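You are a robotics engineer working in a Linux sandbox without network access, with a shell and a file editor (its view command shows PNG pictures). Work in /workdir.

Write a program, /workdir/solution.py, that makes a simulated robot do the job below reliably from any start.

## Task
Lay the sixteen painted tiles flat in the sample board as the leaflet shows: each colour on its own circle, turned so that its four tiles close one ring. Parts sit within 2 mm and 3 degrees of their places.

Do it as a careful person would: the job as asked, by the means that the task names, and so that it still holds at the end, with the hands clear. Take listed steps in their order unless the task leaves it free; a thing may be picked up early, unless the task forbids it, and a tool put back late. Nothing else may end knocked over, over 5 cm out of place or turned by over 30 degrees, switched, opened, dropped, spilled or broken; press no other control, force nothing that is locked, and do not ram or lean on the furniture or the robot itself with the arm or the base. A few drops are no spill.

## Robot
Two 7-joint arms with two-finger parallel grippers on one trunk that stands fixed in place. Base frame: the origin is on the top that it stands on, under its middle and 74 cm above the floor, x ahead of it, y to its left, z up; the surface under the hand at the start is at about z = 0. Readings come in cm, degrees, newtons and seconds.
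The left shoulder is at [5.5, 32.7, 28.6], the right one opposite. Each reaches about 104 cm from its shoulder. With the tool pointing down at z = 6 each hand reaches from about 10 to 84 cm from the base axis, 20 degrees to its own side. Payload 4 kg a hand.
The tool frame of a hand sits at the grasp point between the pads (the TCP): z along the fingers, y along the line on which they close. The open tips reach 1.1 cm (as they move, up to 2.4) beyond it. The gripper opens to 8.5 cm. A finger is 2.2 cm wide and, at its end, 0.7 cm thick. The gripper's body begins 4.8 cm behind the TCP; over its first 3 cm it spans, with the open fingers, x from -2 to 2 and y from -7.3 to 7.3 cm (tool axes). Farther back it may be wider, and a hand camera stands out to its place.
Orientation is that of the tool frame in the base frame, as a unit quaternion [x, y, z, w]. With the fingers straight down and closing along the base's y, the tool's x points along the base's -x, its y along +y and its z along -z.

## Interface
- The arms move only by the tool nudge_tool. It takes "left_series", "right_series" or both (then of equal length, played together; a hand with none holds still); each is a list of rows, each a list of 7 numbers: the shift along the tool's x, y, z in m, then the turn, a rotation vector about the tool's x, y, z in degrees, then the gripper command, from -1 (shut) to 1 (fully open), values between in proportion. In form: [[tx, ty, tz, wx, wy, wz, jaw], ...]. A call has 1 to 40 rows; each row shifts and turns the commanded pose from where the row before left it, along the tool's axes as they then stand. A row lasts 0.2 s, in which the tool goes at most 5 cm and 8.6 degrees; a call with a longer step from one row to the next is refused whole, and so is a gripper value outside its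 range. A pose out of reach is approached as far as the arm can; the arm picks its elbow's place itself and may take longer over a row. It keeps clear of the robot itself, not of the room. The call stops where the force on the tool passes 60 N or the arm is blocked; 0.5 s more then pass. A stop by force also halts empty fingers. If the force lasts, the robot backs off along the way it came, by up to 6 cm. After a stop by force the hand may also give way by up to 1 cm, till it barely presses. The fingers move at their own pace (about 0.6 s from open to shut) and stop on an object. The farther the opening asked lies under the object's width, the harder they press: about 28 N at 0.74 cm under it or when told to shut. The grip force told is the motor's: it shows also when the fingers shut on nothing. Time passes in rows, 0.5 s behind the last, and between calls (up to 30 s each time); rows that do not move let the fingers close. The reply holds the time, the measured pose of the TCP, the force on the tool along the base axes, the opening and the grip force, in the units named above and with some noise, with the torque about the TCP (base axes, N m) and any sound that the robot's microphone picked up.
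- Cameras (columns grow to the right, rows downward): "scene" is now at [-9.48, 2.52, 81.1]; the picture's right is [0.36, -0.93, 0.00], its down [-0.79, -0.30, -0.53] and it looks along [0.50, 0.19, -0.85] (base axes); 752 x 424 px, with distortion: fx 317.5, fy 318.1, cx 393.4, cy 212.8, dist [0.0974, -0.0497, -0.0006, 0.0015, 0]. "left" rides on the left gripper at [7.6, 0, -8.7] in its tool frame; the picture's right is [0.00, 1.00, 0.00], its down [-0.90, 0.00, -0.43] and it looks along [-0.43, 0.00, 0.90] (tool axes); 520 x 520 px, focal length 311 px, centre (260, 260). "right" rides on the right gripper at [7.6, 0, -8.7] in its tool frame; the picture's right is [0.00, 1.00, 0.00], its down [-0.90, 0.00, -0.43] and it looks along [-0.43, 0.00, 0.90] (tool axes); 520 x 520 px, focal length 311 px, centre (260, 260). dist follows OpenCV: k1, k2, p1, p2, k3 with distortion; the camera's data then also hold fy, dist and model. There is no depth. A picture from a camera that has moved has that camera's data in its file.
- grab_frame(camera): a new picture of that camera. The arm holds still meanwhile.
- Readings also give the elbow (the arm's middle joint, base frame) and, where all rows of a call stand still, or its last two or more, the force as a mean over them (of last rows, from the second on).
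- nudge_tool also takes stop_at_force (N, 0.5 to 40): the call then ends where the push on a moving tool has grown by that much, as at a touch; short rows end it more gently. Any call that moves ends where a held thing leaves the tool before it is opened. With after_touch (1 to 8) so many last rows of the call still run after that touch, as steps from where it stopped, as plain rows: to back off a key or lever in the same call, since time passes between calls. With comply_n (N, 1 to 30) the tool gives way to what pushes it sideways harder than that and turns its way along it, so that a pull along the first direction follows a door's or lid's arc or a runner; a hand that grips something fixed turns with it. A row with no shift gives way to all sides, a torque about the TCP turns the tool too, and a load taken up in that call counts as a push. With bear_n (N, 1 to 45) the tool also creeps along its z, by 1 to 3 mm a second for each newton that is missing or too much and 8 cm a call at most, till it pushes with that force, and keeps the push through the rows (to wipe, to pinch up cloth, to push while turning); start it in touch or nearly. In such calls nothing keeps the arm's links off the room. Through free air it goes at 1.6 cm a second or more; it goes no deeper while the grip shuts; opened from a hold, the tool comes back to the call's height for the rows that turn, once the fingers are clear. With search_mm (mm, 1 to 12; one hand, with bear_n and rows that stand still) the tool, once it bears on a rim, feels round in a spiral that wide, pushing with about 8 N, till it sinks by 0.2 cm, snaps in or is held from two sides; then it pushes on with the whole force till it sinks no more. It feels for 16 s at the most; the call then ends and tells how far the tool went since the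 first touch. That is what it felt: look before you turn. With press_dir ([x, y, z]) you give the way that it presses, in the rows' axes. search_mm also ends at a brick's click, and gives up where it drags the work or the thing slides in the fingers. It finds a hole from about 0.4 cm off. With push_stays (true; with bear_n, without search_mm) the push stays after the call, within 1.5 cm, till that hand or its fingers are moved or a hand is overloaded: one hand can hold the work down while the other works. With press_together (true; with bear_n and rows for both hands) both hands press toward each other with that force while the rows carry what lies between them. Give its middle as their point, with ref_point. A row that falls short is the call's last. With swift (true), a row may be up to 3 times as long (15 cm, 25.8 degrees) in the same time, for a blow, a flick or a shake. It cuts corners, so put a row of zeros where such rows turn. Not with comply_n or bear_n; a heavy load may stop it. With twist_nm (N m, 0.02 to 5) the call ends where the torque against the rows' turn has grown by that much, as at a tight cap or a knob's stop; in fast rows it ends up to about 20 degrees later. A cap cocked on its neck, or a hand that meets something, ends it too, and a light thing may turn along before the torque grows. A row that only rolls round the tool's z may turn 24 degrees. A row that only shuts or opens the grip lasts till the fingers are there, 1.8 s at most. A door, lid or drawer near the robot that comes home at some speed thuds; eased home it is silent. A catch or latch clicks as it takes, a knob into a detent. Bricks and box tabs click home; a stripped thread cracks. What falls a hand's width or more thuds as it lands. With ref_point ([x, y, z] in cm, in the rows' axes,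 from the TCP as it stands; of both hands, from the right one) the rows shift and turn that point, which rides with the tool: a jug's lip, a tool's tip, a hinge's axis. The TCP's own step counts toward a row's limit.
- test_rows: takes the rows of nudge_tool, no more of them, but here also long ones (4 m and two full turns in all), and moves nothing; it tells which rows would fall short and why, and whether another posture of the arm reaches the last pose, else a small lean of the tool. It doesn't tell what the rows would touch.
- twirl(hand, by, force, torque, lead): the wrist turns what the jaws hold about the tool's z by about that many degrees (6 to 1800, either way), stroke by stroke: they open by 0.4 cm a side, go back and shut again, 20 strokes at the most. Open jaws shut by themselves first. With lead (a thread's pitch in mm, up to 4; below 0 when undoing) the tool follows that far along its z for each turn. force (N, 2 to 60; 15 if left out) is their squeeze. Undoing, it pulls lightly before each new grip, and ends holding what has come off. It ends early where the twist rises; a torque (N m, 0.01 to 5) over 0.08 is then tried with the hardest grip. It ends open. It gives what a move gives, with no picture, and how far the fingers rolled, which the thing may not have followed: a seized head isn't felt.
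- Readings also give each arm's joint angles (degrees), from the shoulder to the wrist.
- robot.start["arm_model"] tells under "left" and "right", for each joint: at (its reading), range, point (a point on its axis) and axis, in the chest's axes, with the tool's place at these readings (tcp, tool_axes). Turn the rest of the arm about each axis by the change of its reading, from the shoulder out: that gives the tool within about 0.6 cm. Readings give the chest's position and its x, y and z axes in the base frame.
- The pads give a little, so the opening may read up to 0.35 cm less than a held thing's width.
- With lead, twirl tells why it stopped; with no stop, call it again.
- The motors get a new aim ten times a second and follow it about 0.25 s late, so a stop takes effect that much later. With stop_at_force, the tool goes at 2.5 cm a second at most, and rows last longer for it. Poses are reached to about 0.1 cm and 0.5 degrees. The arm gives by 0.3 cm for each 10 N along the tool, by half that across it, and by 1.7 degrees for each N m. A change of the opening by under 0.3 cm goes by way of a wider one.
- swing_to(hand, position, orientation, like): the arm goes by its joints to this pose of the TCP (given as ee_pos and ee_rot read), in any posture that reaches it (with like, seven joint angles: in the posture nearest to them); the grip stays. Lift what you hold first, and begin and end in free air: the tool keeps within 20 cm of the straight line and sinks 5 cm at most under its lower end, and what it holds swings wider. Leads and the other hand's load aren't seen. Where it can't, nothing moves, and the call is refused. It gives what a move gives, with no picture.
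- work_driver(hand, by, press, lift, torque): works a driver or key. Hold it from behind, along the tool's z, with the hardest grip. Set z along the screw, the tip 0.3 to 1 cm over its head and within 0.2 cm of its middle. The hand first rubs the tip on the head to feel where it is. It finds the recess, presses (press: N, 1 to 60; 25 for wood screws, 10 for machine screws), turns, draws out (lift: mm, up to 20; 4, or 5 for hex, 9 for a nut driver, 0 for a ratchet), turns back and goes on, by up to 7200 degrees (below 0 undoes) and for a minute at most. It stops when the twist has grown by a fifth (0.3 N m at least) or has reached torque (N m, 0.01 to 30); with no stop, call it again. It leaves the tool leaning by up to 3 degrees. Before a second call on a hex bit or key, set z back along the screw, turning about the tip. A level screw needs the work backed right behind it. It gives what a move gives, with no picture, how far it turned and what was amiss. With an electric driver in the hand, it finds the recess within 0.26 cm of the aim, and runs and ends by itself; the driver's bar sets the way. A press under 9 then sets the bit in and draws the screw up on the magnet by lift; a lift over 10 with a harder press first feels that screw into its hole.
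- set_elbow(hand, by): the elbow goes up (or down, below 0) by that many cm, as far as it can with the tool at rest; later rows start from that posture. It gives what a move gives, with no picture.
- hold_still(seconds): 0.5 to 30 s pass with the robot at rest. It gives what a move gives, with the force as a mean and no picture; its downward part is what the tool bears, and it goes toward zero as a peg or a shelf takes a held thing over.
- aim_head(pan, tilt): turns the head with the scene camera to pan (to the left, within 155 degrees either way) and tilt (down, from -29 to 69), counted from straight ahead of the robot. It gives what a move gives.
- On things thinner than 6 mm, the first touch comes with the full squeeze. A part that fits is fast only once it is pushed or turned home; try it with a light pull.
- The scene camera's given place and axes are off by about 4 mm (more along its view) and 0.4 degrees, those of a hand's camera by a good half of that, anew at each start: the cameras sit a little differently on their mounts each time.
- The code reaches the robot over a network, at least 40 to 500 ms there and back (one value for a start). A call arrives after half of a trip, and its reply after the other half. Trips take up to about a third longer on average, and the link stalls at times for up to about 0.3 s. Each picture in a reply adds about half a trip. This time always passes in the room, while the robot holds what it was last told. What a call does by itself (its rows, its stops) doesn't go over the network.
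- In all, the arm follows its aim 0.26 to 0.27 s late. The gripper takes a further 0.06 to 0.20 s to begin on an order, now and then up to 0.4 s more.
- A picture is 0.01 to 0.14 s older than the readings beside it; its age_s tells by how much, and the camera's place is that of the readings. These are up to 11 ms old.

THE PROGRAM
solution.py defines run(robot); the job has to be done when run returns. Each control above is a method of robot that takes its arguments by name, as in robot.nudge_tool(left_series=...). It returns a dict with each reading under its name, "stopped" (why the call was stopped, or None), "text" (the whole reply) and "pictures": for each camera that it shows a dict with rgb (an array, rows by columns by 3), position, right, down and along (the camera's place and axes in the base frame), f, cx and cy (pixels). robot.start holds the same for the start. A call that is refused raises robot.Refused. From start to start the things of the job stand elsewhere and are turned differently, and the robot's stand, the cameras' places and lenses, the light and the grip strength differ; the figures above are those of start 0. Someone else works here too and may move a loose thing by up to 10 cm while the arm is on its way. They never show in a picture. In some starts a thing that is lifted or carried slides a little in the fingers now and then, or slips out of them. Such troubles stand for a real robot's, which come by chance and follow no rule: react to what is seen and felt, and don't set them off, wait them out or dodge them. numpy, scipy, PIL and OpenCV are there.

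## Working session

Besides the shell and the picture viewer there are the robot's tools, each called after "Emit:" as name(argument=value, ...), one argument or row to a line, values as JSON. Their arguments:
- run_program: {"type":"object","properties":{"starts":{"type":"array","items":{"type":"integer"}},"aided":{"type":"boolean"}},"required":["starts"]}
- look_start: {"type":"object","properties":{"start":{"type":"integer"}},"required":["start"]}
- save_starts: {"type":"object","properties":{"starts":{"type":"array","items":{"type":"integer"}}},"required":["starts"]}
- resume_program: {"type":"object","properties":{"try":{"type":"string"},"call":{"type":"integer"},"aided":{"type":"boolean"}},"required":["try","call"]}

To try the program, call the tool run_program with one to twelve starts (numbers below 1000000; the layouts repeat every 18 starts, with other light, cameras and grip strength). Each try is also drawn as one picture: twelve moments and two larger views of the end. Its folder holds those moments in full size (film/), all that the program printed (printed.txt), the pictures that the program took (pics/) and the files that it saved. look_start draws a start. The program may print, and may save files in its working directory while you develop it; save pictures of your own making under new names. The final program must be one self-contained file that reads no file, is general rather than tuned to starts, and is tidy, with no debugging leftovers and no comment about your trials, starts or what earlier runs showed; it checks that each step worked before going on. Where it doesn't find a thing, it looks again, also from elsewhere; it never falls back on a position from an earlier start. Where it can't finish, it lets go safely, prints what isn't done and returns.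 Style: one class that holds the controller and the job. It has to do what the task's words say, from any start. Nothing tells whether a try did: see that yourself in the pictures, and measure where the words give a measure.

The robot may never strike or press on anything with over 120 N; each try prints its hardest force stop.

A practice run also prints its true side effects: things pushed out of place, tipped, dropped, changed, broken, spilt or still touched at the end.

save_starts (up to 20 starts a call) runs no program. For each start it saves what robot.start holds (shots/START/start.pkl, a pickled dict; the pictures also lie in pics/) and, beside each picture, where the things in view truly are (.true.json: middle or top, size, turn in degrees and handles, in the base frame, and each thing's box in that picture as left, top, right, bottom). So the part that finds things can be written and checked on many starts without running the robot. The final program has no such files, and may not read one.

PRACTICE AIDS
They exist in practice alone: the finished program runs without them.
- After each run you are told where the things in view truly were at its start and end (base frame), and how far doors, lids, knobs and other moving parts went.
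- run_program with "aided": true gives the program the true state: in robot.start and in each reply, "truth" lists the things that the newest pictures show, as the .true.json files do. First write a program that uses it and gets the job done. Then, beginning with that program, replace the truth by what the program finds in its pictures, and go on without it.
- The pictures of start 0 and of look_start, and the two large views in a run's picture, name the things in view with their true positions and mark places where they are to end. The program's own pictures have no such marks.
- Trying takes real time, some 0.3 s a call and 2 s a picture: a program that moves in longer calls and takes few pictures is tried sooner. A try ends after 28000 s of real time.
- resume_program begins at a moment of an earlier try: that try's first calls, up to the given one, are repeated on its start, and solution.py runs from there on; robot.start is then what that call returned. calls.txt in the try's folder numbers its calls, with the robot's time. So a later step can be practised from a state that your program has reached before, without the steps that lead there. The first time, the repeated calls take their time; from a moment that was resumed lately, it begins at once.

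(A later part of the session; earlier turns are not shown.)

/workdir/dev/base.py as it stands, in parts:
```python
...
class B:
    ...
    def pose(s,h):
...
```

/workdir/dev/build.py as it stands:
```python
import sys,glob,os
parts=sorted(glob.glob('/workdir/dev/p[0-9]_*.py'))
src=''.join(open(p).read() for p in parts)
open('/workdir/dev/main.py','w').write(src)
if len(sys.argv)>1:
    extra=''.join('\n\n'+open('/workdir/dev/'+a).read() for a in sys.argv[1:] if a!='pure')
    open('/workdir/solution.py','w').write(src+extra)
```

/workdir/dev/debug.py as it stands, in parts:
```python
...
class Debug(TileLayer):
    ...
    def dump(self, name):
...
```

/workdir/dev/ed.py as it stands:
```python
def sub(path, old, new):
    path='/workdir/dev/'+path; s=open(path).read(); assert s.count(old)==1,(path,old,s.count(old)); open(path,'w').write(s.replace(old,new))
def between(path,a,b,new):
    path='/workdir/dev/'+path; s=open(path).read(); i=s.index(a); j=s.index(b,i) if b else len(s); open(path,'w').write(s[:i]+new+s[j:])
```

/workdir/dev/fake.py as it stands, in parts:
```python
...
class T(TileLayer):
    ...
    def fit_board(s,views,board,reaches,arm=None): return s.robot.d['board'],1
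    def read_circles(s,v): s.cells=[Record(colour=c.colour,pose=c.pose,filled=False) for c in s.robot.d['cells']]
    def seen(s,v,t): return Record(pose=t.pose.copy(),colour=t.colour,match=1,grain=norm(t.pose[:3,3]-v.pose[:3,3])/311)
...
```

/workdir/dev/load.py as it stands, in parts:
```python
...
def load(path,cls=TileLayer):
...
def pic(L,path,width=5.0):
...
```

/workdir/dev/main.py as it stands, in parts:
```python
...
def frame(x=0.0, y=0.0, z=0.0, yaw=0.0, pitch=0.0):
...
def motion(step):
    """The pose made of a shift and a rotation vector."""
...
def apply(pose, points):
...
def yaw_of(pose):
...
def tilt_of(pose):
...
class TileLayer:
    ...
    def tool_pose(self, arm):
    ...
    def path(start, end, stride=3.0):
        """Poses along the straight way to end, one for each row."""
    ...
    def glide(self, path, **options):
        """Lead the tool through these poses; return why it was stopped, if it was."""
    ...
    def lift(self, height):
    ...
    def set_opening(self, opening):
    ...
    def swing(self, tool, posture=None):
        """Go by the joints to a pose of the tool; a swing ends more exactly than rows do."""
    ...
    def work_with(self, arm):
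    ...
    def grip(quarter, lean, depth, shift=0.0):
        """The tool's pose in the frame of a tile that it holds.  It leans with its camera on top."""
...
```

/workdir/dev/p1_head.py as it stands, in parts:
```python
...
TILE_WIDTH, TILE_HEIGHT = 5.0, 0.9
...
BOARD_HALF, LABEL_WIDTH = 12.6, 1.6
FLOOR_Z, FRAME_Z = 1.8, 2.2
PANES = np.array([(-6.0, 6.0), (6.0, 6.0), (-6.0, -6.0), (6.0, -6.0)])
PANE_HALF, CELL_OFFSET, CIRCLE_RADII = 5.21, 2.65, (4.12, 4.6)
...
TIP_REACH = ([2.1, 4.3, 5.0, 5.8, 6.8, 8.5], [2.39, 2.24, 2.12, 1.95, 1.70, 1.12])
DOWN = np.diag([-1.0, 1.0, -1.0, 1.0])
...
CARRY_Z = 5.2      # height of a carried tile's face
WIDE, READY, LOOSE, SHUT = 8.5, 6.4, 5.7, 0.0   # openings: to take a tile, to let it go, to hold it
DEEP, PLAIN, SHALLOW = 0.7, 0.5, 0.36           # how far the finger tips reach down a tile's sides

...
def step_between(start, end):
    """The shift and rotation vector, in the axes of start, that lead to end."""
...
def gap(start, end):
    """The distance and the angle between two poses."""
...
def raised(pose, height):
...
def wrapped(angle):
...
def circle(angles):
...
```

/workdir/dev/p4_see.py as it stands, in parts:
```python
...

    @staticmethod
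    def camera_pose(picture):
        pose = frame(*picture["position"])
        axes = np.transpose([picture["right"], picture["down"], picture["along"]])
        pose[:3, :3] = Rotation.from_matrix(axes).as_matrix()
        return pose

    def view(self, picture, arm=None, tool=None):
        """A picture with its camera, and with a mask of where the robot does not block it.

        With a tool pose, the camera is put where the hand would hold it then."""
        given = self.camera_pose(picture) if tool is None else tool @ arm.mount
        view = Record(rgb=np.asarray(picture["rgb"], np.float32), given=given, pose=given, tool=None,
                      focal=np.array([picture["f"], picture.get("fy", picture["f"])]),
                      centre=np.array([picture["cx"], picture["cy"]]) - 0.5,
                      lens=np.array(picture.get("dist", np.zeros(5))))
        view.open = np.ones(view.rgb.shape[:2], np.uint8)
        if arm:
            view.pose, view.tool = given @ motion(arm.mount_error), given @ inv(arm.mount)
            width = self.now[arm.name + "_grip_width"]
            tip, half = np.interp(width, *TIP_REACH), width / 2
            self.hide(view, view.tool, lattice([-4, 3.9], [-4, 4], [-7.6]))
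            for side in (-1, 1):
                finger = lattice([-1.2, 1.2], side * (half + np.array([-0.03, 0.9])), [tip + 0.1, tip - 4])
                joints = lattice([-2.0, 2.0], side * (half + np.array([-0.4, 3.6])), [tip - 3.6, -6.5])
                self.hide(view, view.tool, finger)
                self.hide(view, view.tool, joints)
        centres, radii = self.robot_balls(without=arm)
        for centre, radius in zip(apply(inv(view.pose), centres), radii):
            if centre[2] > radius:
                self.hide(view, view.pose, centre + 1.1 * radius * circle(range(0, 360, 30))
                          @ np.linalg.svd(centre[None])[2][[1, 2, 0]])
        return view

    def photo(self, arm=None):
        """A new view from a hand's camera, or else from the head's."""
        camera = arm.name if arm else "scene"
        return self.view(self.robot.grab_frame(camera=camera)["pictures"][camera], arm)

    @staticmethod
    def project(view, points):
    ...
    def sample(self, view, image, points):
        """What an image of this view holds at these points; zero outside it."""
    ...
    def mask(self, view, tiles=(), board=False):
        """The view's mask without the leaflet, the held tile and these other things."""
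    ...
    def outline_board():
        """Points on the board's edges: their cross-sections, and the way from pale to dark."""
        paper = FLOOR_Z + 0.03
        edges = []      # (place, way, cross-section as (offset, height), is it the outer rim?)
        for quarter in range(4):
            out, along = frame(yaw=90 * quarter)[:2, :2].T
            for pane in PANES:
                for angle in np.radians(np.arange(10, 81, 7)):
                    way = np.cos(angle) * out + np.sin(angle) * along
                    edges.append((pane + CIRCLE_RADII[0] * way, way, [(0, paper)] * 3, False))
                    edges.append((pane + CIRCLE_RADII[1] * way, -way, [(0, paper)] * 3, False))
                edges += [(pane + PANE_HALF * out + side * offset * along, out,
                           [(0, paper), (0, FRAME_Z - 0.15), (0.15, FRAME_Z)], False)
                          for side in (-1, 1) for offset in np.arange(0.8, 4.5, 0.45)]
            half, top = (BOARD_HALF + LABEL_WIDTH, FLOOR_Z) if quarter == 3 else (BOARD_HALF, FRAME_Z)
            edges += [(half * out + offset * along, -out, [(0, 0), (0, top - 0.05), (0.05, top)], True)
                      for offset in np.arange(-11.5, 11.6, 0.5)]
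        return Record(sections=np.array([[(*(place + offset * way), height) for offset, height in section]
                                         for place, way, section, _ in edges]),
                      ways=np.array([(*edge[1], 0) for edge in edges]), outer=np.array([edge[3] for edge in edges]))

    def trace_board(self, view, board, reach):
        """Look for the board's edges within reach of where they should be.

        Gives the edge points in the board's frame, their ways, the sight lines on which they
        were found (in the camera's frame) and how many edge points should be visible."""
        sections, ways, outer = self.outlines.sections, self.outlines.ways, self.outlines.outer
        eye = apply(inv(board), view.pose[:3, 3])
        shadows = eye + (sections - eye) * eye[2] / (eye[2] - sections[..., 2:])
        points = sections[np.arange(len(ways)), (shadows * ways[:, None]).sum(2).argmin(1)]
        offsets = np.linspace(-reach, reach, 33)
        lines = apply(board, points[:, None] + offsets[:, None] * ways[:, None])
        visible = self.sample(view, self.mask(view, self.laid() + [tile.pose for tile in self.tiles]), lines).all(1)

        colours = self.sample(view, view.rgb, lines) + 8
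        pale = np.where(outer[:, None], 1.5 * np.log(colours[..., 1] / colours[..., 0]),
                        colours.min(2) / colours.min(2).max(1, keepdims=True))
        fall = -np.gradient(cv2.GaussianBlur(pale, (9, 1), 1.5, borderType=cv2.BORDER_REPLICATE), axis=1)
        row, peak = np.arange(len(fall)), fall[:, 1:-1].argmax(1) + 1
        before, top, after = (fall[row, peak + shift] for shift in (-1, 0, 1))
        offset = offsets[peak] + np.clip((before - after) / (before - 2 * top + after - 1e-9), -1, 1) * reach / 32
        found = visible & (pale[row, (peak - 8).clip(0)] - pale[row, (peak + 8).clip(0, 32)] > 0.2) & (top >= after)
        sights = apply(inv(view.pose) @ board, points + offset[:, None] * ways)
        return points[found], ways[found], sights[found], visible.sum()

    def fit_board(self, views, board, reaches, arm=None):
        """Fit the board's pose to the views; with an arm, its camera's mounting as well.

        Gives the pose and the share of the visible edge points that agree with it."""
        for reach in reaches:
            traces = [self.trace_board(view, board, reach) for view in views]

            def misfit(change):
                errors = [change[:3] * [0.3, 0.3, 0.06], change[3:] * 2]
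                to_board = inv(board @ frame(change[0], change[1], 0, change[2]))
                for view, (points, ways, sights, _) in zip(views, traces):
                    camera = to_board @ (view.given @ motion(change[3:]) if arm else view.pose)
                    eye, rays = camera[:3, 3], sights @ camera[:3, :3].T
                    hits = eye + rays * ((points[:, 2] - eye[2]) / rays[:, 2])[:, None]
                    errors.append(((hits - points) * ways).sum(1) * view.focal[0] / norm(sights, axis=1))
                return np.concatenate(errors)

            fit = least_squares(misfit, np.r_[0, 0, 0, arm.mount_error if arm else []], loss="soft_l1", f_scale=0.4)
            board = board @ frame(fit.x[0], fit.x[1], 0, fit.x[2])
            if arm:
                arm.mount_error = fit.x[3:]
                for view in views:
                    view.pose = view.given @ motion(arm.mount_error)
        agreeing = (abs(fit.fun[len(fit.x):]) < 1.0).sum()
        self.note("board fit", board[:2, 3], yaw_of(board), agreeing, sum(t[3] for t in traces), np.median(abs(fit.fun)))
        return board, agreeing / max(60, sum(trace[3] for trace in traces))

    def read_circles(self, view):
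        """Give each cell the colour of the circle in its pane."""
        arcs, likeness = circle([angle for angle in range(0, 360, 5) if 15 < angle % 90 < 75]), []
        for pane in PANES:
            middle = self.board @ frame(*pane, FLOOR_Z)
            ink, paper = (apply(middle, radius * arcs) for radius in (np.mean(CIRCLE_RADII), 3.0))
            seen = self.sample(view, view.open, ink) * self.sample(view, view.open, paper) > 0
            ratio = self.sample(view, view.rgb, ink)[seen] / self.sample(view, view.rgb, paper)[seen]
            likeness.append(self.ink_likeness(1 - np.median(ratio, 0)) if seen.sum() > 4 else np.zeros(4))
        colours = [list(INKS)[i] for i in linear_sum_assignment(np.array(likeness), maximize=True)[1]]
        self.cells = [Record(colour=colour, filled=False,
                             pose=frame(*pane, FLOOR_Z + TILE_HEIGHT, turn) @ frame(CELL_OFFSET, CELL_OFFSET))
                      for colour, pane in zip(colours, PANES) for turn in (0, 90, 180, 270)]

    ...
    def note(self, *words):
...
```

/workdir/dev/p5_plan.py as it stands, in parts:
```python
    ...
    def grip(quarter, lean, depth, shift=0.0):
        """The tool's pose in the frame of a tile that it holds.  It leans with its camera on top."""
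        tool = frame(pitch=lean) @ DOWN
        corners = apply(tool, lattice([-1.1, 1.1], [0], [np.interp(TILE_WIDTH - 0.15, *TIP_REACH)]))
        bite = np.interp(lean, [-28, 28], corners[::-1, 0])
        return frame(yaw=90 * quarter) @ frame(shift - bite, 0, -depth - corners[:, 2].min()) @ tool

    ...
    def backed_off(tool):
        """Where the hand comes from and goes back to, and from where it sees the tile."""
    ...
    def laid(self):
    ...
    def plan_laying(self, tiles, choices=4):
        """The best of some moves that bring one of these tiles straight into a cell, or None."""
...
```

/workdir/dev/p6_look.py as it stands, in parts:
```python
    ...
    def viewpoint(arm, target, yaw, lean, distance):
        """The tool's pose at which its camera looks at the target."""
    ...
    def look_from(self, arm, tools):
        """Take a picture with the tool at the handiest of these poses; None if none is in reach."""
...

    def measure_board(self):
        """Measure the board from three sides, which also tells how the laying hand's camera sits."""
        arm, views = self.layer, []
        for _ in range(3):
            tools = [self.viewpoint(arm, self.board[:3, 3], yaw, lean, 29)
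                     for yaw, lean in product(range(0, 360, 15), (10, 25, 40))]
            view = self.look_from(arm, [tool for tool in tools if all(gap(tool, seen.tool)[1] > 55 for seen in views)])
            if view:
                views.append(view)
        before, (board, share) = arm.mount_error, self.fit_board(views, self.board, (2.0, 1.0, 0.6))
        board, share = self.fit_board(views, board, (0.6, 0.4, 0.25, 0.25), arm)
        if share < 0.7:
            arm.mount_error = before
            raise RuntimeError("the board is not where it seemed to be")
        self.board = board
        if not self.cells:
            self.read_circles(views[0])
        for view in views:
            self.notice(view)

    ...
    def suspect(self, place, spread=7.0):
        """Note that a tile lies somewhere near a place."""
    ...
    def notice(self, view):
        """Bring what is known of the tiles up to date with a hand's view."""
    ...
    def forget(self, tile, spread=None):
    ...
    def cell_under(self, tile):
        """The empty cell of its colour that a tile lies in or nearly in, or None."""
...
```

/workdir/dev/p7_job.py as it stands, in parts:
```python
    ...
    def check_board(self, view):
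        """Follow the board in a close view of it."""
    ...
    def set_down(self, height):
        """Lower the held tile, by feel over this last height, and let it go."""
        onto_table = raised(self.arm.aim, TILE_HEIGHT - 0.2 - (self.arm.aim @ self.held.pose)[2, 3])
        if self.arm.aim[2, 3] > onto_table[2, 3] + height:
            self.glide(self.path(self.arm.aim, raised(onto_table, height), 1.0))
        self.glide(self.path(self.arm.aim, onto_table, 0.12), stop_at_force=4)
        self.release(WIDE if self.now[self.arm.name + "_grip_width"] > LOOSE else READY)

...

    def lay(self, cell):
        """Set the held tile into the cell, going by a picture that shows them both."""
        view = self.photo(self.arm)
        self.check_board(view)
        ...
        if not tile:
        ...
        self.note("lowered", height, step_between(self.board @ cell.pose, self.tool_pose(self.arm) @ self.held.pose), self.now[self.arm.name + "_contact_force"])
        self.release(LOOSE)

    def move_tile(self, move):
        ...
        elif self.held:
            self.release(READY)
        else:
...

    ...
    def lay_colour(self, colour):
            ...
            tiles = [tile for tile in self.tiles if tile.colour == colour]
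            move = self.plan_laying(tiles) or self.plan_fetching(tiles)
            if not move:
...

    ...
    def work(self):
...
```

```bash
cd /workdir; cat > /tmp/t.py <<'EOF'
import sys; sys.path.insert(0,'/workdir/dev')
from load import *
L=load('/workdir/runs/010_start0/end.pkl'); ims=[]; L.tiles=[]
fin=[c.filled for c in L.cells]
for n,k in ((44,0),(117,4),(131,5),(104,3)):
    v=pic(L,f'/workdir/runs/010_start0/pics/{n:03d}_right.png')
    for i,c in enumerate(L.cells): c.filled=fin[i] and (k==5 or (k>=3 and i<4))
    L.held=Record(pose=inv(L.grip(0,0,.5)))
    b,sh=L.fit_board([v],L.board,(.5,.25,.2)); print(n,b[:2,3],yaw_of(b),sh)
    pts,ways,sights,_=L.trace_board(v,b,.2)
    cam=inv(b)@v.pose; eye=cam[:3,3]; rays=sights@cam[:3,:3].T; hits=eye+rays*((pts[:,2]-eye[2])/rays[:,2])[:,None]; e=((hits-pts)*ways).sum(1)
    im=cv2.resize(v.rgb,None,fx=1.4,fy=1.4).astype(np.uint8)
    for p,w,x in zip(pts,ways,e):
        a,c=((L.project(v,apply(b,np.array([p,p+w*x*10])))+.5)*1.4).astype(int); cv2.line(im,tuple(a),tuple(c),(255,0,255) if x>0 else (0,255,0),1)
    ims.append(im[:560])
cv2.imwrite('/tmp/a.png',np.vstack([np.hstack(ims[:2]),np.hstack(ims[2:])])[:,:,::-1])
EOF
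python3 /tmp/t.py
```

```text
44 [45.96  2.36] -0.43305648125832524 0.8409090909090909
117 [45.91  2.49] -0.3532269096094417 0.5601851851851852
131 [45.94  2.51] -0.24043997135502493 0.5043859649122807
104 [45.99  2.44] -0.25395402565213615 0.8358778625954199
```

View /tmp/a.png

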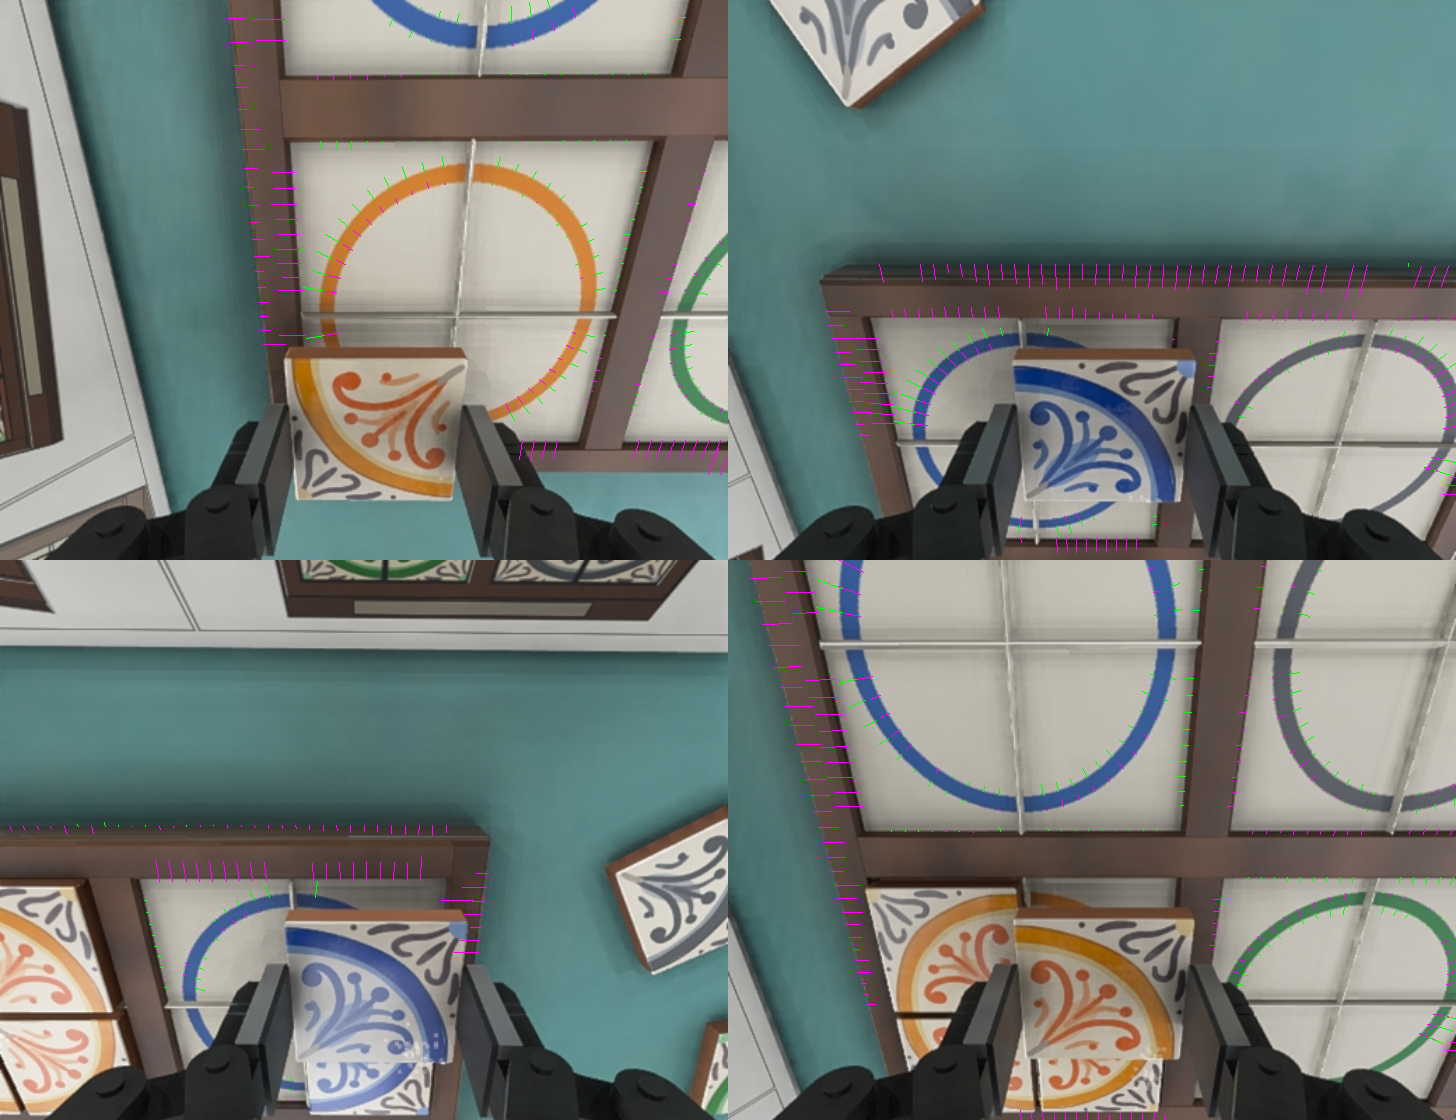

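```bash
cd /workdir; cat > dev/fitboard.py <<'EOF'
import sys; sys.path.insert(0,'/workdir/dev')
from load import *
np.set_printoptions(precision=3)
run=sys.argv[1]; L=load(f'{run}/end.pkl'); L.tiles=[]; data=[]; tm=None
for f in sorted(glob.glob(f'{run}/pics/*_{L.layer.name}.png'))[1:]:
    v=pic(L,f); L.held=Record(pose=inv(L.grip(0,round(tilt_of(v.tool)/15)*15,.5))) if v.tool[2,3]<7.5 else None
    for c in L.cells:
        c.filled=False
    early=int(f[-13:-10])<40
    for c in L.cells[:8]: c.filled=not early and (c.colour=='orange' or int(f[-13:-10])>118 and norm((L.board@c.pose)[:2,3]-[54.6,5.9])<1)
    b,sh=L.fit_board([v],L.board,(.5,.25))
    pts,ways,sights,n=L.trace_board(v,b,.2)
    if sh>.45 and len(pts)>80: data.append((v,pts,ways,sights))
print(len(data))
names='pane r0 r1 paper inner outer low top cham rim rimtop label labeltop'.split()
g0=np.array([6,4.12,4.6,1.83,.79,11.21,2.05,2.2,.15,12.6,2.2,14.2,1.8])
def res(x,split=False):
    G=dict(zip(names,x[9:])); out=[];cat=[]
    for v,pts,ways,sights in data:
        cam=inv(L.board@frame(x[0],x[1],0,x[2]))@v.given@motion(x[3:9]); eye=cam[:3,3]; rays=sights@cam[:3,:3].T
        def hit(z): return eye+rays*((z-eye[2])/rays[:,2])[:,None]
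        axis=abs(ways).max(1)>.999; u=abs((pts*ways).sum(1)); rim=axis&(u>12); lab=rim&(u>13.5); inner=axis&(u<2); outer=axis&~rim&~inner
        d=lambda z:(hit(z)*ways).sum(1)
        c=np.sign(pts)*[1,1,0]; r=norm((hit(G['paper'])-c*G['pane'])[:,:2],axis=1); r_in=norm((pts-6*c)[:,:2],axis=1)<4.36
        e=np.where(r_in,r-G['r0'],G['r1']-r)
        w=np.where(inner,-G['inner'],G['outer'])
        e=np.where(inner|outer,np.max([d(G['paper'])-w,d(G['low'])-w,d(G['top'])-w-G['cham']],0),e)
        w=np.where(lab,-G['label'],-G['rim']); top=np.where(lab,G['labeltop'],G['rimtop'])
        e=np.where(rim,np.max([d(0)-w,d(top)-w],0),e)
        out.append(e/(0.02+norm(sights,axis=1)/311)); facing=(rays*ways).sum(1)>0
        cat.append(np.select([lab,rim,inner,outer,r_in],[0,1,2,3,4],5)*2+facing)
    return (np.concatenate(out),np.concatenate(cat)) if split else np.r_[np.concatenate(out),(x[9:]-g0)*3,(x[12]-1.83)*100]
x0=np.r_[0,0,0,L.layer.mount_error,g0]
f=least_squares(res,x0,loss='soft_l1',f_scale=.25); print(f.x[:9],dict(zip(names,f.x[9:].round(3).tolist())))
for x in (x0,f.x):
    e,c=res(x,True); print([(int(k),round(float(np.median(e[c==k])),2),round(float(np.median(abs(e[c==k]))),2)) for k in np.unique(c)])
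EOF
python3 dev/fitboard.py runs/010_start0
```

```text
20
[ 0.029  0.023  0.198 -0.277  0.206 -0.168  0.107 -0.221 -0.286] {'pane': 5.989, 'r0': 4.113, 'r1': 4.59, 'paper': 1.83, 'inner': 0.786, 'outer': 11.203, 'low': 2.026, 'top': 2.185, 'cham': 0.105, 'rim': 12.479, 'rimtop': 2.084, 'label': 14.123, 'labeltop': 1.771}
[(0, 0.34, 0.43), (1, 2.53, 2.53), (2, 1.41, 1.41), (3, 1.09, 1.09), (4, -0.2, 0.46), (5, 0.05, 0.43), (6, -0.06, 0.37), (7, 0.33, 0.43), (8, -0.28, 0.43), (9, 0.19, 0.39), (10, -0.13, 0.36), (11, 0.32, 0.45)]
[(0, -0.13, 0.23), (1, 1.43, 1.43), (2, 0.03, 0.26), (3, 0.09, 0.46), (4, -0.01, 0.13), (5, 0.03, 0.15), (6, -0.01, 0.18), (7, 0.01, 0.14), (8, 0.01, 0.16), (9, 0.01, 0.14), (10, 0.0, 0.14), (11, -0.0, 0.15)]
```

```bash
cd /workdir/dev; python3 - <<'EOF'
from ed import *
v='p4_see.py'
sub(v,'[(0, paper), (0, FRAME_Z - 0.15), (0.15, FRAME_Z)]','[(0, paper), (0, FRAME_Z - 0.17), (0.12, FRAME_Z)]')
sub(v,'[(0, 0), (0, top - 0.05), (0.05, top)], True)','[(0.1, 0), (0.1, top - 0.1), (0.2, top)], True)')
sub(v,'''        return points[found], ways[found], sights[found], visible.sum()''','''        spread = (0.02 + norm(sights, axis=1) / view.focal[0]) * np.where(outer, 2.5, 1)
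        return points[found], ways[found], sights[found], spread[found], visible.sum()''')
sub(v,'''        Gives the edge points in the board's frame, their ways, the sight lines on which they
        were found (in the camera's frame) and how many edge points should be visible."""''','''        Gives the edge points in the board's frame, their ways, the sight lines on which they were
        found (in the camera's frame), how far off they may be, and how many should be visible."""''')
sub(v,'for view, (points, ways, sights, _) in','for view, (points, ways, sights, spread, _) in')
sub(v,'.sum(1) * view.focal[0] / norm(sights, axis=1))','.sum(1) / spread)')
sub(v,'f_scale=0.4','f_scale=0.3')
sub(v,'sum(t[3] for t in traces)','sum(t[4] for t in traces)')
sub(v,'sum(trace[3] for trace in traces)','sum(trace[4] for trace in traces)')
sub('p1_head.py','6.4, 5.7, 0.0','6.4, 5.7, 0.0')
EOF
cd ..; python3 dev/build.py; cat > /tmp/t.py <<'EOF'
import sys; sys.path.insert(0,'/workdir/dev')
from load import *
L=load('/workdir/runs/010_start0/end.pkl'); L.tiles=[]; fin=[c.filled for c in L.cells]; L.note=print
for c in L.cells: c.filled=False
vs=[pic(L,f'/workdir/runs/010_start0/pics/{n:03d}_right.png',8.5) for n in (17,19,22)]
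L.board,sh=L.fit_board(vs,L.board,(.6,.4,.25,.25),L.layer); print(L.layer.mount_error,sh)
for n,k in ((44,0),(117,4),(131,5),(104,3)):
    v=pic(L,f'/workdir/runs/010_start0/pics/{n:03d}_right.png')
    for i,c in enumerate(L.cells): c.filled=fin[i] and (k==5 or (k>=3 and i<4))
    L.held=Record(pose=inv(L.grip(0,0,.5)))
    b,sh=L.fit_board([v],L.board,(.5,.25,.2))
d=pickle.load(open('/workdir/runs/010_start0/end.pkl','rb')); d['errs'][0]=L.layer.mount_error; d['board']=L.board; pickle.dump(d,open('/workdir/runs/010_start0/end.pkl','wb'))
EOF
python3 /tmp/t.py;  python3 dev/t_inhand.py runs/010_start0 | cut -c1-75
```

```text
board fit [45.95  2.56] -0.3423526367441218 2289 2289 0.12730358098357242
[-0.17  0.2  -0.21  0.08 -0.39 -0.  ] 1.0
board fit [45.93  2.39] -0.3684276426508873 220 220 0.13317979197086752
board fit [45.92  2.51] -0.3695921722749519 186 214 0.11627607782891289
board fit [45.98  2.57] -0.3923314693167669 146 230 0.13808173464125287
board fit [45.96  2.45] -0.31476168875749966 260 260 0.10125303599384598
[-0.17  0.2  -0.21  0.08 -0.39 -0.  ]
039 free [27.13 -3.3   0.9 ] [-0.37  0.15 51.55] orange 0.968 0.968 0.063 [
039 free [ 19.84 -14.86   0.87] [  0.03  -0.17 153.52] grey 0.976 0.976 0.0
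044 hand 0 [-0.09  0.14 -0.01  0.25  0.44  0.17] orange 0.93 [0.04 0.31 0.6
050 free [20.96 11.94  0.77] [ -0.24   0.27 -12.51] green 0.977 0.975 0.1 [
050 free [37.28 11.17  2.69] [-0.3   0.03 89.89] orange 0.963 0.963 0.063 [
054 free [15.6  21.38  0.9 ] [   0.26    0.18 -149.06] orange 0.947 0.947 0
054 free [10.31  9.88  0.88] [  0.3    0.44 -57.99] blue 0.978 0.977 0.068 
059 hand 0 [-0.14  0.13  0.06  0.1   0.94  0.06] orange 0.857 [0.07 0.31 0.
065 free [21.12 12.    0.93] [ -0.47  -0.15 -12.46] green 0.965 0.964 0.095
065 free [37.27  5.93  2.7 ] [  0.3    0.3  179.52] orange 0.941 0.941 0.06
065 free [37.24 11.29  2.66] [-0.02 -0.18 89.87] orange 0.955 0.955 0.072 [
069 free [72.53  4.23  0.79] [ 0.36 -0.47 98.32] green 0.983 0.982 0.079 [0
069 free [ 76.11 -21.38   0.87] [ -0.54  -0.41 134.49] green 0.985 0.982 0.
069 free [86.26  2.97  0.87] [ -0.2   -0.19 -29.75] grey 0.972 0.972 0.076 
069 free [76.1  -9.    0.81] [-1.1   1.37  9.02] orange 0.925 0.923 0.065 [
074 hand 15 [ 0.    0.13 -0.    0.39 -0.   -0.11] orange 0.927 [0.08 0.34 0
079 free [42.56 11.18  2.63] [-0.59  1.06 -0.15] orange 0.93 0.93 0.065 [0.
079 free [37.25 11.2   2.7 ] [-0.21  0.07 89.95] orange 0.961 0.961 0.071 [
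099 free [72.55  4.05  0.83] [ 1.26 -0.07 98.26] green 0.982 0.98 0.059 [0.
099 free [64.53  0.44  0.87] [  0.12   0.5  -78.28] orange 0.943 0.942 0.06
099 free [66.9  12.63  0.81] [ -0.48   0.33 -59.3 ] grey 0.976 0.974 0.069 
104 hand 0 [-0.03  0.13 -0.15 -0.14  0.39  0.11] orange 0.913 [0.08 0.35 0.
109 free [21.03 11.99  0.86] [ -0.16   0.11 -12.62] green 0.966 0.966 0.116
109 free [42.57 11.19  2.66] [-0.32  0.44 -0.1 ] orange 0.97 0.97 0.067 [0.
109 free [37.27  5.88  2.65] [ -0.13  -0.22 179.54] orange 0.958 0.958 0.07
109 free [42.6   5.8   2.69] [  0.26   0.39 -90.04] orange 0.944 0.944 0.06
113 free [ 36.77 -20.57   0.84] [ -0.02  -0.25 114.36] blue 0.955 0.953 0.0
113 free [ 47.82 -21.95   0.86] [  0.19   0.52 -88.92] blue 0.961 0.959 0.0
117 hand 0 [-0.06  0.13 -0.01 -0.31  0.46 -0.09] blue 0.94 [0.65 0.55 0.23]
123 free [37.21  5.96  2.66] [  0.06  -0.16 179.59] orange 0.937 0.937 0.1 
123 free [54.59  5.86  2.67] [  0.23   0.71 -90.4 ] blue 0.973 0.973 0.063 
123 free [42.55  5.88  2.68] [ -0.03   0.18 -90.07] orange 0.945 0.945 0.08
123 free [37.41 11.26  2.82] [-0.21 -0.28 89.66] orange 0.96 0.96 0.1 [0.08
127 free [10.46  9.8   0.89] [  0.16   0.82 -58.06] blue 0.963 0.963 0.063 
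127 free [13.66 -2.07  0.86] [  0.25   0.06 -71.08] green 0.974 0.972 0.078
131 hand 0 [-0.06  0.13  0.07 -0.37  0.87  0.05] blue 0.885 [0.59 0.51 0.24
```

```bash
cd /workdir/dev; python3 - <<'EOF'
from ed import *
v='p4_see.py'
between(v,'    @staticmethod\n    def outline_board','    def fit_board','''    @staticmethod
    def outline_board():
        """Points on the board's edges, and on the rings of the tiles once they are laid."""
        paper, face, edges = FLOOR_Z + 0.03, FLOOR_Z + TILE_HEIGHT, []

        def add(place, way, section, spread=1.0, cell=-1):
            """The way leads from pale to dark; the section is three of (offset along it, height)."""
            edges.append(([(*(place + offset * way), z) for offset, z in section], (*way, 0), spread, cell))

        for quarter in range(4):
            out, along = frame(yaw=90 * quarter)[:2, :2].T
            for number, pane in enumerate(PANES):
                for way in circle(90 * quarter + np.arange(10, 81, 7))[:, :2]:
                    add(pane + CIRCLE_RADII[0] * way, way, [(0, paper)] * 3)
                    add(pane + CIRCLE_RADII[1] * way, -way, [(0, paper)] * 3)
                    add(pane + 0.27 * (out + along) + 4.72 * way, -way, [(0, face)] * 3, 2.0, 4 * number + quarter)
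                for offset in np.outer([-1, 1], np.arange(0.8, 4.5, 0.45)).ravel():
                    add(pane + PANE_HALF * out + offset * along, out, [(0, paper), (0, FRAME_Z - 0.17), (0.12, FRAME_Z)])
            half, top = (BOARD_HALF + LABEL_WIDTH, FLOOR_Z) if quarter == 3 else (BOARD_HALF, FRAME_Z)
            for offset in np.arange(-11.5, 11.6, 0.5):
                add(half * out + offset * along, -out, [(0.1, 0), (0.1, top - 0.1), (0.2, top)], 2.5)
        sections, ways, spreads, cells = map(np.array, zip(*edges))
        return Record(sections=sections, ways=ways, spreads=spreads, cells=cells, outer=sections[:, 0, 2] == 0)

    def trace_board(self, view, board, reach):
        """Look for the board's edges within reach of where they should be."""
        edges, eye = self.outlines, apply(inv(board), view.pose[:3, 3])
        shadows = eye + (edges.sections - eye) * eye[2] / (eye[2] - edges.sections[..., 2:])
        row, offsets = np.arange(len(shadows)), np.linspace(-reach, reach, 33)
        points = edges.sections[row, (shadows * edges.ways[:, None]).sum(2).argmin(1)]
        lines = apply(board, points[:, None] + offsets[:, None] * edges.ways[:, None])
        loose, filled = [tile.pose for tile in self.tiles], [i for i, cell in enumerate(self.cells) if cell.filled]
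        visible = (self.sample(view, self.mask(view, loose + self.laid()), lines).all(1) & (edges.cells < 0)
                   | self.sample(view, self.mask(view, loose), lines).all(1) & np.isin(edges.cells, filled))

        colours = self.sample(view, view.rgb, lines) + 8
        pale = np.where(edges.outer[:, None], 1.5 * np.log(colours[..., 1] / colours[..., 0]),
                        colours.min(2) / colours.min(2).max(1, keepdims=True))
        fall = -np.gradient(cv2.GaussianBlur(pale, (9, 1), 1.5, borderType=cv2.BORDER_REPLICATE), axis=1)
        peak = fall[:, 1:-1].argmax(1) + 1
        before, top, after = (fall[row, peak + shift] for shift in (-1, 0, 1))
        offset = offsets[peak] + np.clip((before - after) / (before - 2 * top + after - 1e-9), -1, 1) * reach / 32
        found = visible & (pale[row, (peak - 8).clip(0)] - pale[row, (peak + 8).clip(0, 32)] > 0.15) & (top >= after)
        sights = apply(inv(view.pose) @ board, points + offset[:, None] * edges.ways)[found]
        return Record(points=points[found], ways=edges.ways[found], sights=sights, inner=~edges.outer[found],
                      spreads=edges.spreads[found] * (0.02 + norm(sights, axis=1) / view.focal[0]),
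                      expected=(visible & ~edges.outer).sum())

''')
between(v,'            def misfit','    def read_circles','''            def misfit(change):
                errors = [change[:3] * [1, 1, 0.2], change[3:] * 2]
                to_board = inv(board @ frame(change[0], change[1], 0, change[2]))
                for view, trace in zip(views, traces):
                    camera = to_board @ (view.given @ motion(change[3:]) if arm else view.pose)
                    eye, rays = camera[:3, 3], trace.sights @ camera[:3, :3].T
                    hits = eye + rays * ((trace.points[:, 2] - eye[2]) / rays[:, 2])[:, None]
                    errors.append(((hits - trace.points) * trace.ways).sum(1) / trace.spreads)
                return np.concatenate(errors)

            fit = least_squares(misfit, np.r_[0, 0, 0, arm.mount_error if arm else []], loss="soft_l1", f_scale=0.3)
            board = board @ frame(fit.x[0], fit.x[1], 0, fit.x[2])
            if arm:
                arm.mount_error = fit.x[3:]
                for view in views:
                    view.pose = view.given @ motion(arm.mount_error)
        agreeing = (abs(fit.fun[len(fit.x):]) < 1)[np.concatenate([trace.inner for trace in traces])].sum()
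        self.note("board fit", board[:2, 3], yaw_of(board), agreeing, sum(t.expected for t in traces), np.median(abs(fit.fun)))
        return board, agreeing / max(40, sum(trace.expected for trace in traces))

''')
sub(v,'cells = [Record(colour=colour, filled=False,','cells = [Record(colour=colour, filled=False, presses=0,')
sub('fake.py','pose=c.pose,filled=False','pose=c.pose,filled=False,presses=0')
sub('p1_head.py','WIDE, READY, LOOSE, SHUT = 8.5, 6.4, 5.7, 0.0   # openings: to take a tile, to let it go, to hold it','WIDE, OPEN, SHUT = 8.5, 6.2, 0.0        # openings of the fingers')
sub('p1_head.py','0.36           # how','0.36   # how')
sub('p5_plan.py','TILE_WIDTH - 0.15, *TIP','TILE_WIDTH, *TIP')
between('p6_look.py','    def measure_board','        before,','''    def measure_board(self):
        """Measure the board from far, near and several sides, which also tells how the camera sits."""
        arm, views = self.layer, []
        for lean, distance in ((25, 30), (0, 20), (40, 20), (10, 27)):
            tools = [self.viewpoint(arm, self.board[:3, 3], yaw, lean, distance) for yaw in range(0, 360, 10)]
            view = self.look_from(arm, [tool for tool in tools if all(gap(tool, seen.tool)[1] > 55 for seen in views)])
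            if view:
                views.append(view)
''')
j='p7_job.py'
between(j,'        self.release(WIDE if','    def lay(self','''        self.release()

    def release(self):
        """Open the fingers and back off, straight up at first."""
        self.set_opening(WIDE if self.now[self.arm.name + "_grip_width"] > OPEN - 0.6 else OPEN)
        self.suspect((self.arm.aim @ self.held.pose)[:3, 3] * [1, 1, 0], 2)
        self.held, clear, away = None, raised(self.arm.aim, 1.5), self.backed_off(self.arm.aim)
        self.glide(self.path(self.arm.aim, clear, 0.8) + self.path(clear, away) + [away] * 2)

''')
sub(j,'        self.release(LOOSE)\n','''        self.release()

    def press_home(self, tile):
        """Look closely at a tile that lies askew in its cell, and slide it in under the finger tips."""
        cell, reach = self.cell_under(tile), frame(z=-TIP_REACH[1][0])
        cell.presses += 1
        self.work_with(self.layer)
        self.set_opening(OPEN)
        view = self.look_from(self.arm, [frame(*tile.pose[:3, 3] + [0, 0, 6.5], yaw_of(self.board) + yaw) @ DOWN @ reach
                                         for yaw in range(0, 360, 30)])
        if not view:
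            return
        self.check_board(view)
        self.notice(view)
        tile = next((tile for tile in self.tiles if self.cell_under(tile) is cell), None)
        if not tile:
            return
        above, goal = self.arm.aim, self.board @ cell.pose
        touch = frame(*tile.pose[:3, 3], yaw_of(above @ DOWN)) @ DOWN @ reach
        turn = wrapped(yaw_of(goal) - yaw_of(tile.pose))
        home = frame(*goal[:2, 3], tile.pose[2, 3], yaw_of(above @ DOWN) + turn) @ DOWN @ reach
        self.set_opening(SHUT)
        self.swing(raised(touch, 0.25))
        self.arm.aim = touch
        self.glide([touch] * 6 + self.path(touch, home, 0.1)
                   + [frame(*0.15 * point) @ home for point in circle(range(0, 361, 45))] + [home] * 2, bear_n=5)
        self.note("pressed", step_between(home, self.tool_pose(self.arm)), self.now[self.arm.name + "_contact_force"])
        self.forget(tile, spread=2)
        self.lift(1.5)
        self.arm.opening = OPEN
        self.glide(self.path(self.arm.aim, above) + [above] * 3)
        self.notice(self.photo(self.arm))
''')
sub(j,'''            move = self.plan_laying(tiles) or''','''            askew = [tile for tile in tiles if (cell := self.cell_under(tile)) and cell.presses < 3]
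            if askew:
                self.press_home(askew[0])
                continue
            move = self.plan_laying(tiles) or''')
import re
for f in ('p5_plan.py','p7_job.py'):
    s=open(f).read().replace('self.release(READY)','self.release()').replace('READY','OPEN').replace('LOOSE','OPEN'); open(f,'w').write(s)
EOF
cat > x_offset.py <<'EOF'
class Off(Debug):
    n = 0
    def lay(self, cell):
        size = [0.15, 0.25, 0.35, 0.2, 0.2, 0.3, 0.45, 0.3][self.n % 8]; a = np.radians([0, 100, 200, 45, 290, 135, 250, 225][self.n % 8]); self.n += 1
        off = frame(size*np.cos(a), size*np.sin(a), 0, [0, 2, -3][self.n % 3]); self.note("OFFSET", off[:2, 3], yaw_of(off))
        super().lay(Record(pose=cell.pose @ off))
    def lay_colour(self, colour):
        if self.n < 8: super().lay_colour(colour)
def run(robot):
    L = Off(robot)
    try: L.work()
    finally: L.dump('end')
EOF
cd ..; python3 dev/build.py debug.py x_offset.py;  python3 dev/fake.py lay/2.pkl lay/13.pkl
```

```text
lay/2.pkl right 16 laid; sim 719 cpu 54 leans [15, 15, 30] fetches [('left', 0, 0), ('left', 0, 0), ('left', 15, 0), ('left', 45, 0), ('left', 0, 0), ('right', 15, 0), ('left', 45, 0)]
lay/13.pkl left 16 laid; sim 453 cpu 15 leans [15, 30, 30, 15] fetches [('left', 45, 0), ('left', 30, 0)]
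```

Emit:
run_program(
  starts=[0],
)

```text
start 0: the program ran to its end; ended at 492 s after 189 calls; force stops 0; side effects: none; picture: runs/011_start0/film.png
truly, at the start (base frame, cm): sample board middle [46.0, 1.7, 1.1], turned 0.0 degrees; orange tile middle [76.1, -9.0, 0.5], turned 9.0 degrees; orange tile middle [27.2, -3.3, 0.5], turned 52.0 degrees; orange tile middle [15.7, 21.3, 0.5], turned -149.0 degrees; orange tile middle [77.8, 16.7, 0.5], turned -78.0 degrees; blue tile middle [10.5, 9.8, 0.5], turned -58.0 degrees; blue tile middle [36.9, -20.6, 0.5], turned 115.0 degrees; blue tile middle [7.1, -24.2, 0.5], turned 177.0 degrees; blue tile middle [47.9, -21.9, 0.5], turned -89.0 degrees; green tile middle [72.5, 4.1, 0.5], turned 98.0 degrees; green tile middle [21.2, 11.8, 0.5], turned -12.0 degrees; green tile middle [13.8, -2.0, 0.5], turned -71.0 degrees; green tile middle [76.2, -21.4, 0.5], turned 135.0 degrees; grey tile middle [59.8, -25.1, 0.5], turned -6.0 degrees; grey tile middle [86.2, 3.0, 0.5], turned -29.0 degrees; grey tile middle [66.9, 12.6, 0.5], turned -59.0 degrees
truly, at the end (base frame, cm): sample board middle [46.0, 1.7, 1.1], turned 0.0 degrees; orange tile middle [42.7, 11.2, 2.3], turned 0.0 degrees; orange tile middle [37.3, 11.1, 2.3], turned 90.0 degrees; orange tile middle [37.3, 5.8, 2.3], turned 180.0 degrees; orange tile middle [42.7, 5.8, 2.3], turned -90.0 degrees; blue tile middle [54.7, 11.2, 2.3], turned 0.0 degrees; blue tile middle [49.4, 11.1, 2.3], turned 90.0 degrees; blue tile middle [49.3, 5.8, 2.3], turned -180.0 degrees; blue tile middle [54.7, 5.8, 2.3], turned -90.0 degrees; green tile middle [72.5, 4.1, 0.5], turned 98.0 degrees; green tile middle [21.2, 11.8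, 0.5], turned -12.0 degrees; green tile middle [13.8, -2.0, 0.5], turned -71.0 degrees; green tile middle [76.2, -21.4, 0.5], turned 135.0 degrees; grey tile middle [59.8, -25.1, 0.5], turned -6.0 degrees; grey tile middle [86.2, 3.0, 0.5], turned -29.0 degrees; grey tile middle [66.9, 12.6, 0.5], turned -59.0 degrees
```

```bash
cd /workdir; grep -v "swing_to\|nudge\| tiles \|poised\| move " runs/011_start0/log.txt | cut -c1-130 | cut -d' ' -f2-; python3 -c "
import pickle,sys; sys.path.insert(0,'dev'); print(pickle.load(open('runs/011_start0/end.pkl','rb'))['errs'])"
```

```text
#8 board score 1.280
#8 leaflet score 0.960 0 [46.  20.5  0. ] 358.500
#17 board fit [46.12  2.38] -0.525 448 2249 1.821
#17 board fit [45.97  2.54] 0.055 2256 2299 0.146
#43 OFFSET [0.15 0.  ] 2.000
#44 board fit [46.01  2.55] 0.114 148 202 0.094
#44 in hand [ 0.08 -0.01  0.07  0.61  0.55  0.22] 0.884 4.990
#46 lowered 0.197 [ 0.   -0.    0.28 -0.09  0.11 -0.06] [-1.700 -1.100 1.900]
#49 seat [-0.    0.01 -0.05  0.42  0.39 -0.21] 0.063 0.944
#54 OFFSET [-0.04  0.25] -3.000
#55 board fit [45.99  2.54] 0.028 205 205 0.102
#55 in hand [0.08 0.1  0.1  0.62 0.18 0.33] 0.843 4.990
#57 lowered 0.202 [-0.02 -0.07  0.34  0.05  0.25  0.38] [1.000 2.400 1.100]
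#60 seat [ 0.01 -0.   -0.03  0.25  0.44 -0.33] 0.062 0.941
#65 OFFSET [-0.33 -0.12] 0.000
#66 board fit [46.01  2.54] 0.148 189 191 0.232
#66 in hand [ 0.11  0.08 -0.04 -0.04  0.15 -0.04] 0.915 5.010
#68 lowered 0.060 [ 0.04  0.    0.26 -0.09  0.09  0.15] [-0.200 -1.700 4.600]
#71 seat [-0.16 -0.09  0.07 -0.1   3.57  1.98] 0.061 0.968
#73 board fit [45.99  2.52] 0.100 329 329 0.150
#73 seat [-0.15 -0.07  0.08  0.05  3.58  2.11] 0.062 0.972
#76 pressed [-0.03  0.1   0.1   0.03  0.11  0.09] [0.000 -1.700 5.900]
#79 seat [ 0.06  0.07 -0.04 -0.04  0.08  0.05] 0.061 0.959
#99 OFFSET [0.14 0.14] 2.000
#100 board fit [45.99  2.53] 0.030 247 247 0.095
#100 in hand [ 0.08  0.05 -0.02  0.36  0.36  0.26] 0.907 5.010
#102 lowered 0.451 [ 0.04  0.02  0.45  0.12 -0.09 -0.06] [0.200 -0.100 0.500]
#105 seat [ 0.04 -0.   -0.01  0.28  0.33 -0.25] 0.064 0.943
#110 OFFSET [ 0.07 -0.19] -3.000
#111 board fit [45.98  2.51] 0.028 144 172 0.099
#111 in hand [ 0.08  0.05 -0.05  0.36  0.48  0.33] 0.940 5.010
#113 lowered 0.061 [-0.02  0.04  0.26  0.03 -0.1   0.21] [-0.600 -0.400 2.800]
#116 seat [-0.09 -0.16  0.11 -2.29 -0.32 -3.1 ] 0.063 0.962
#118 board fit [45.99  2.52] 0.057 303 303 0.114
#118 seat [-0.07 -0.16  0.11 -2.33 -0.39 -3.11] 0.062 0.961
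#121 pressed [ 0.09 -0.02  0.11 -0.01  0.23  0.05] [0.300 -0.600 3.900]
#124 seat [ 0.    0.03 -0.03  0.34  0.58  0.08] 0.061 0.966
#129 OFFSET [-0.21  0.21] 0.000
#130 board fit [46.    2.52] 0.037 110 163 0.136
#130 in hand [ 0.07  0.01 -0.02  0.63  1.14  0.08] 0.890 5.020
#132 lowered 0.140 [ 0.09 -0.07  0.29 -0.02  0.01  0.2 ] [0.900 -2.800 2.400]
#135 seat [-0.04 -0.02 -0.05  0.41  0.71  0.19] 0.063 0.971
#140 OFFSET [-0.15 -0.42] 2.000
#141 board fit [46.01  2.53] -0.038 115 121 0.122
#141 in hand [-0.09 -0.04 -0.01 -0.63 -0.5   0.15] 0.949 4.990
#143 lowered 0.110 [ 0.04  0.12  0.32  0.07 -0.05 -0.32] [-4.100 -1.600 3.200]
#146 seat [ 0.04 -0.16  0.08 -3.85 -0.55  1.42] 0.063 0.981
#148 board fit [46.01  2.55] -0.014 226 226 0.133
#148 seat [ 0.04 -0.2   0.1  -3.83 -0.49  1.43] 0.062 0.981
#151 pressed [-0.01 -0.03  0.1   0.    0.   -0.1 ] [-0.700 -0.300 3.400]
#154 seat [-0.07 -0.   -0.04 -0.44 -0.57  0.11] 0.061 0.982
#171 OFFSET [-0.21 -0.21] -3.000
#172 board fit [45.98  2.54] 0.002 192 192 0.103
#172 in hand [0.07 0.08 0.01 0.64 0.46 0.21] 0.873 4.990
#174 lowered 0.491 [ 0.01 -0.05  0.85 -0.24  0.03  0.21] [-1.700 -1.200 7.400]
#177 seat [ -0.15  -0.19   0.38 -10.02   1.08  -4.69] 0.064 0.968
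#179 board fit [45.99  2.51] 0.014 251 251 0.102
#179 seat [-0.14 -0.2   0.41 -9.95  1.43 -4.73] 0.063 0.965
#182 pressed [-0.09  0.01  0.43 -0.08 -0.08  0.13] [0.200 0.400 4.900]
#185 seat [ 0.06  0.01 -0.06  0.38  0.61  0.29] 0.062 0.937
[array([-0.27381743,  0.21689479, -0.19581412,  0.16735447, -0.2329805 ,
       -0.37492325]), array([0., 0., 0., 0., 0., 0.])]
```

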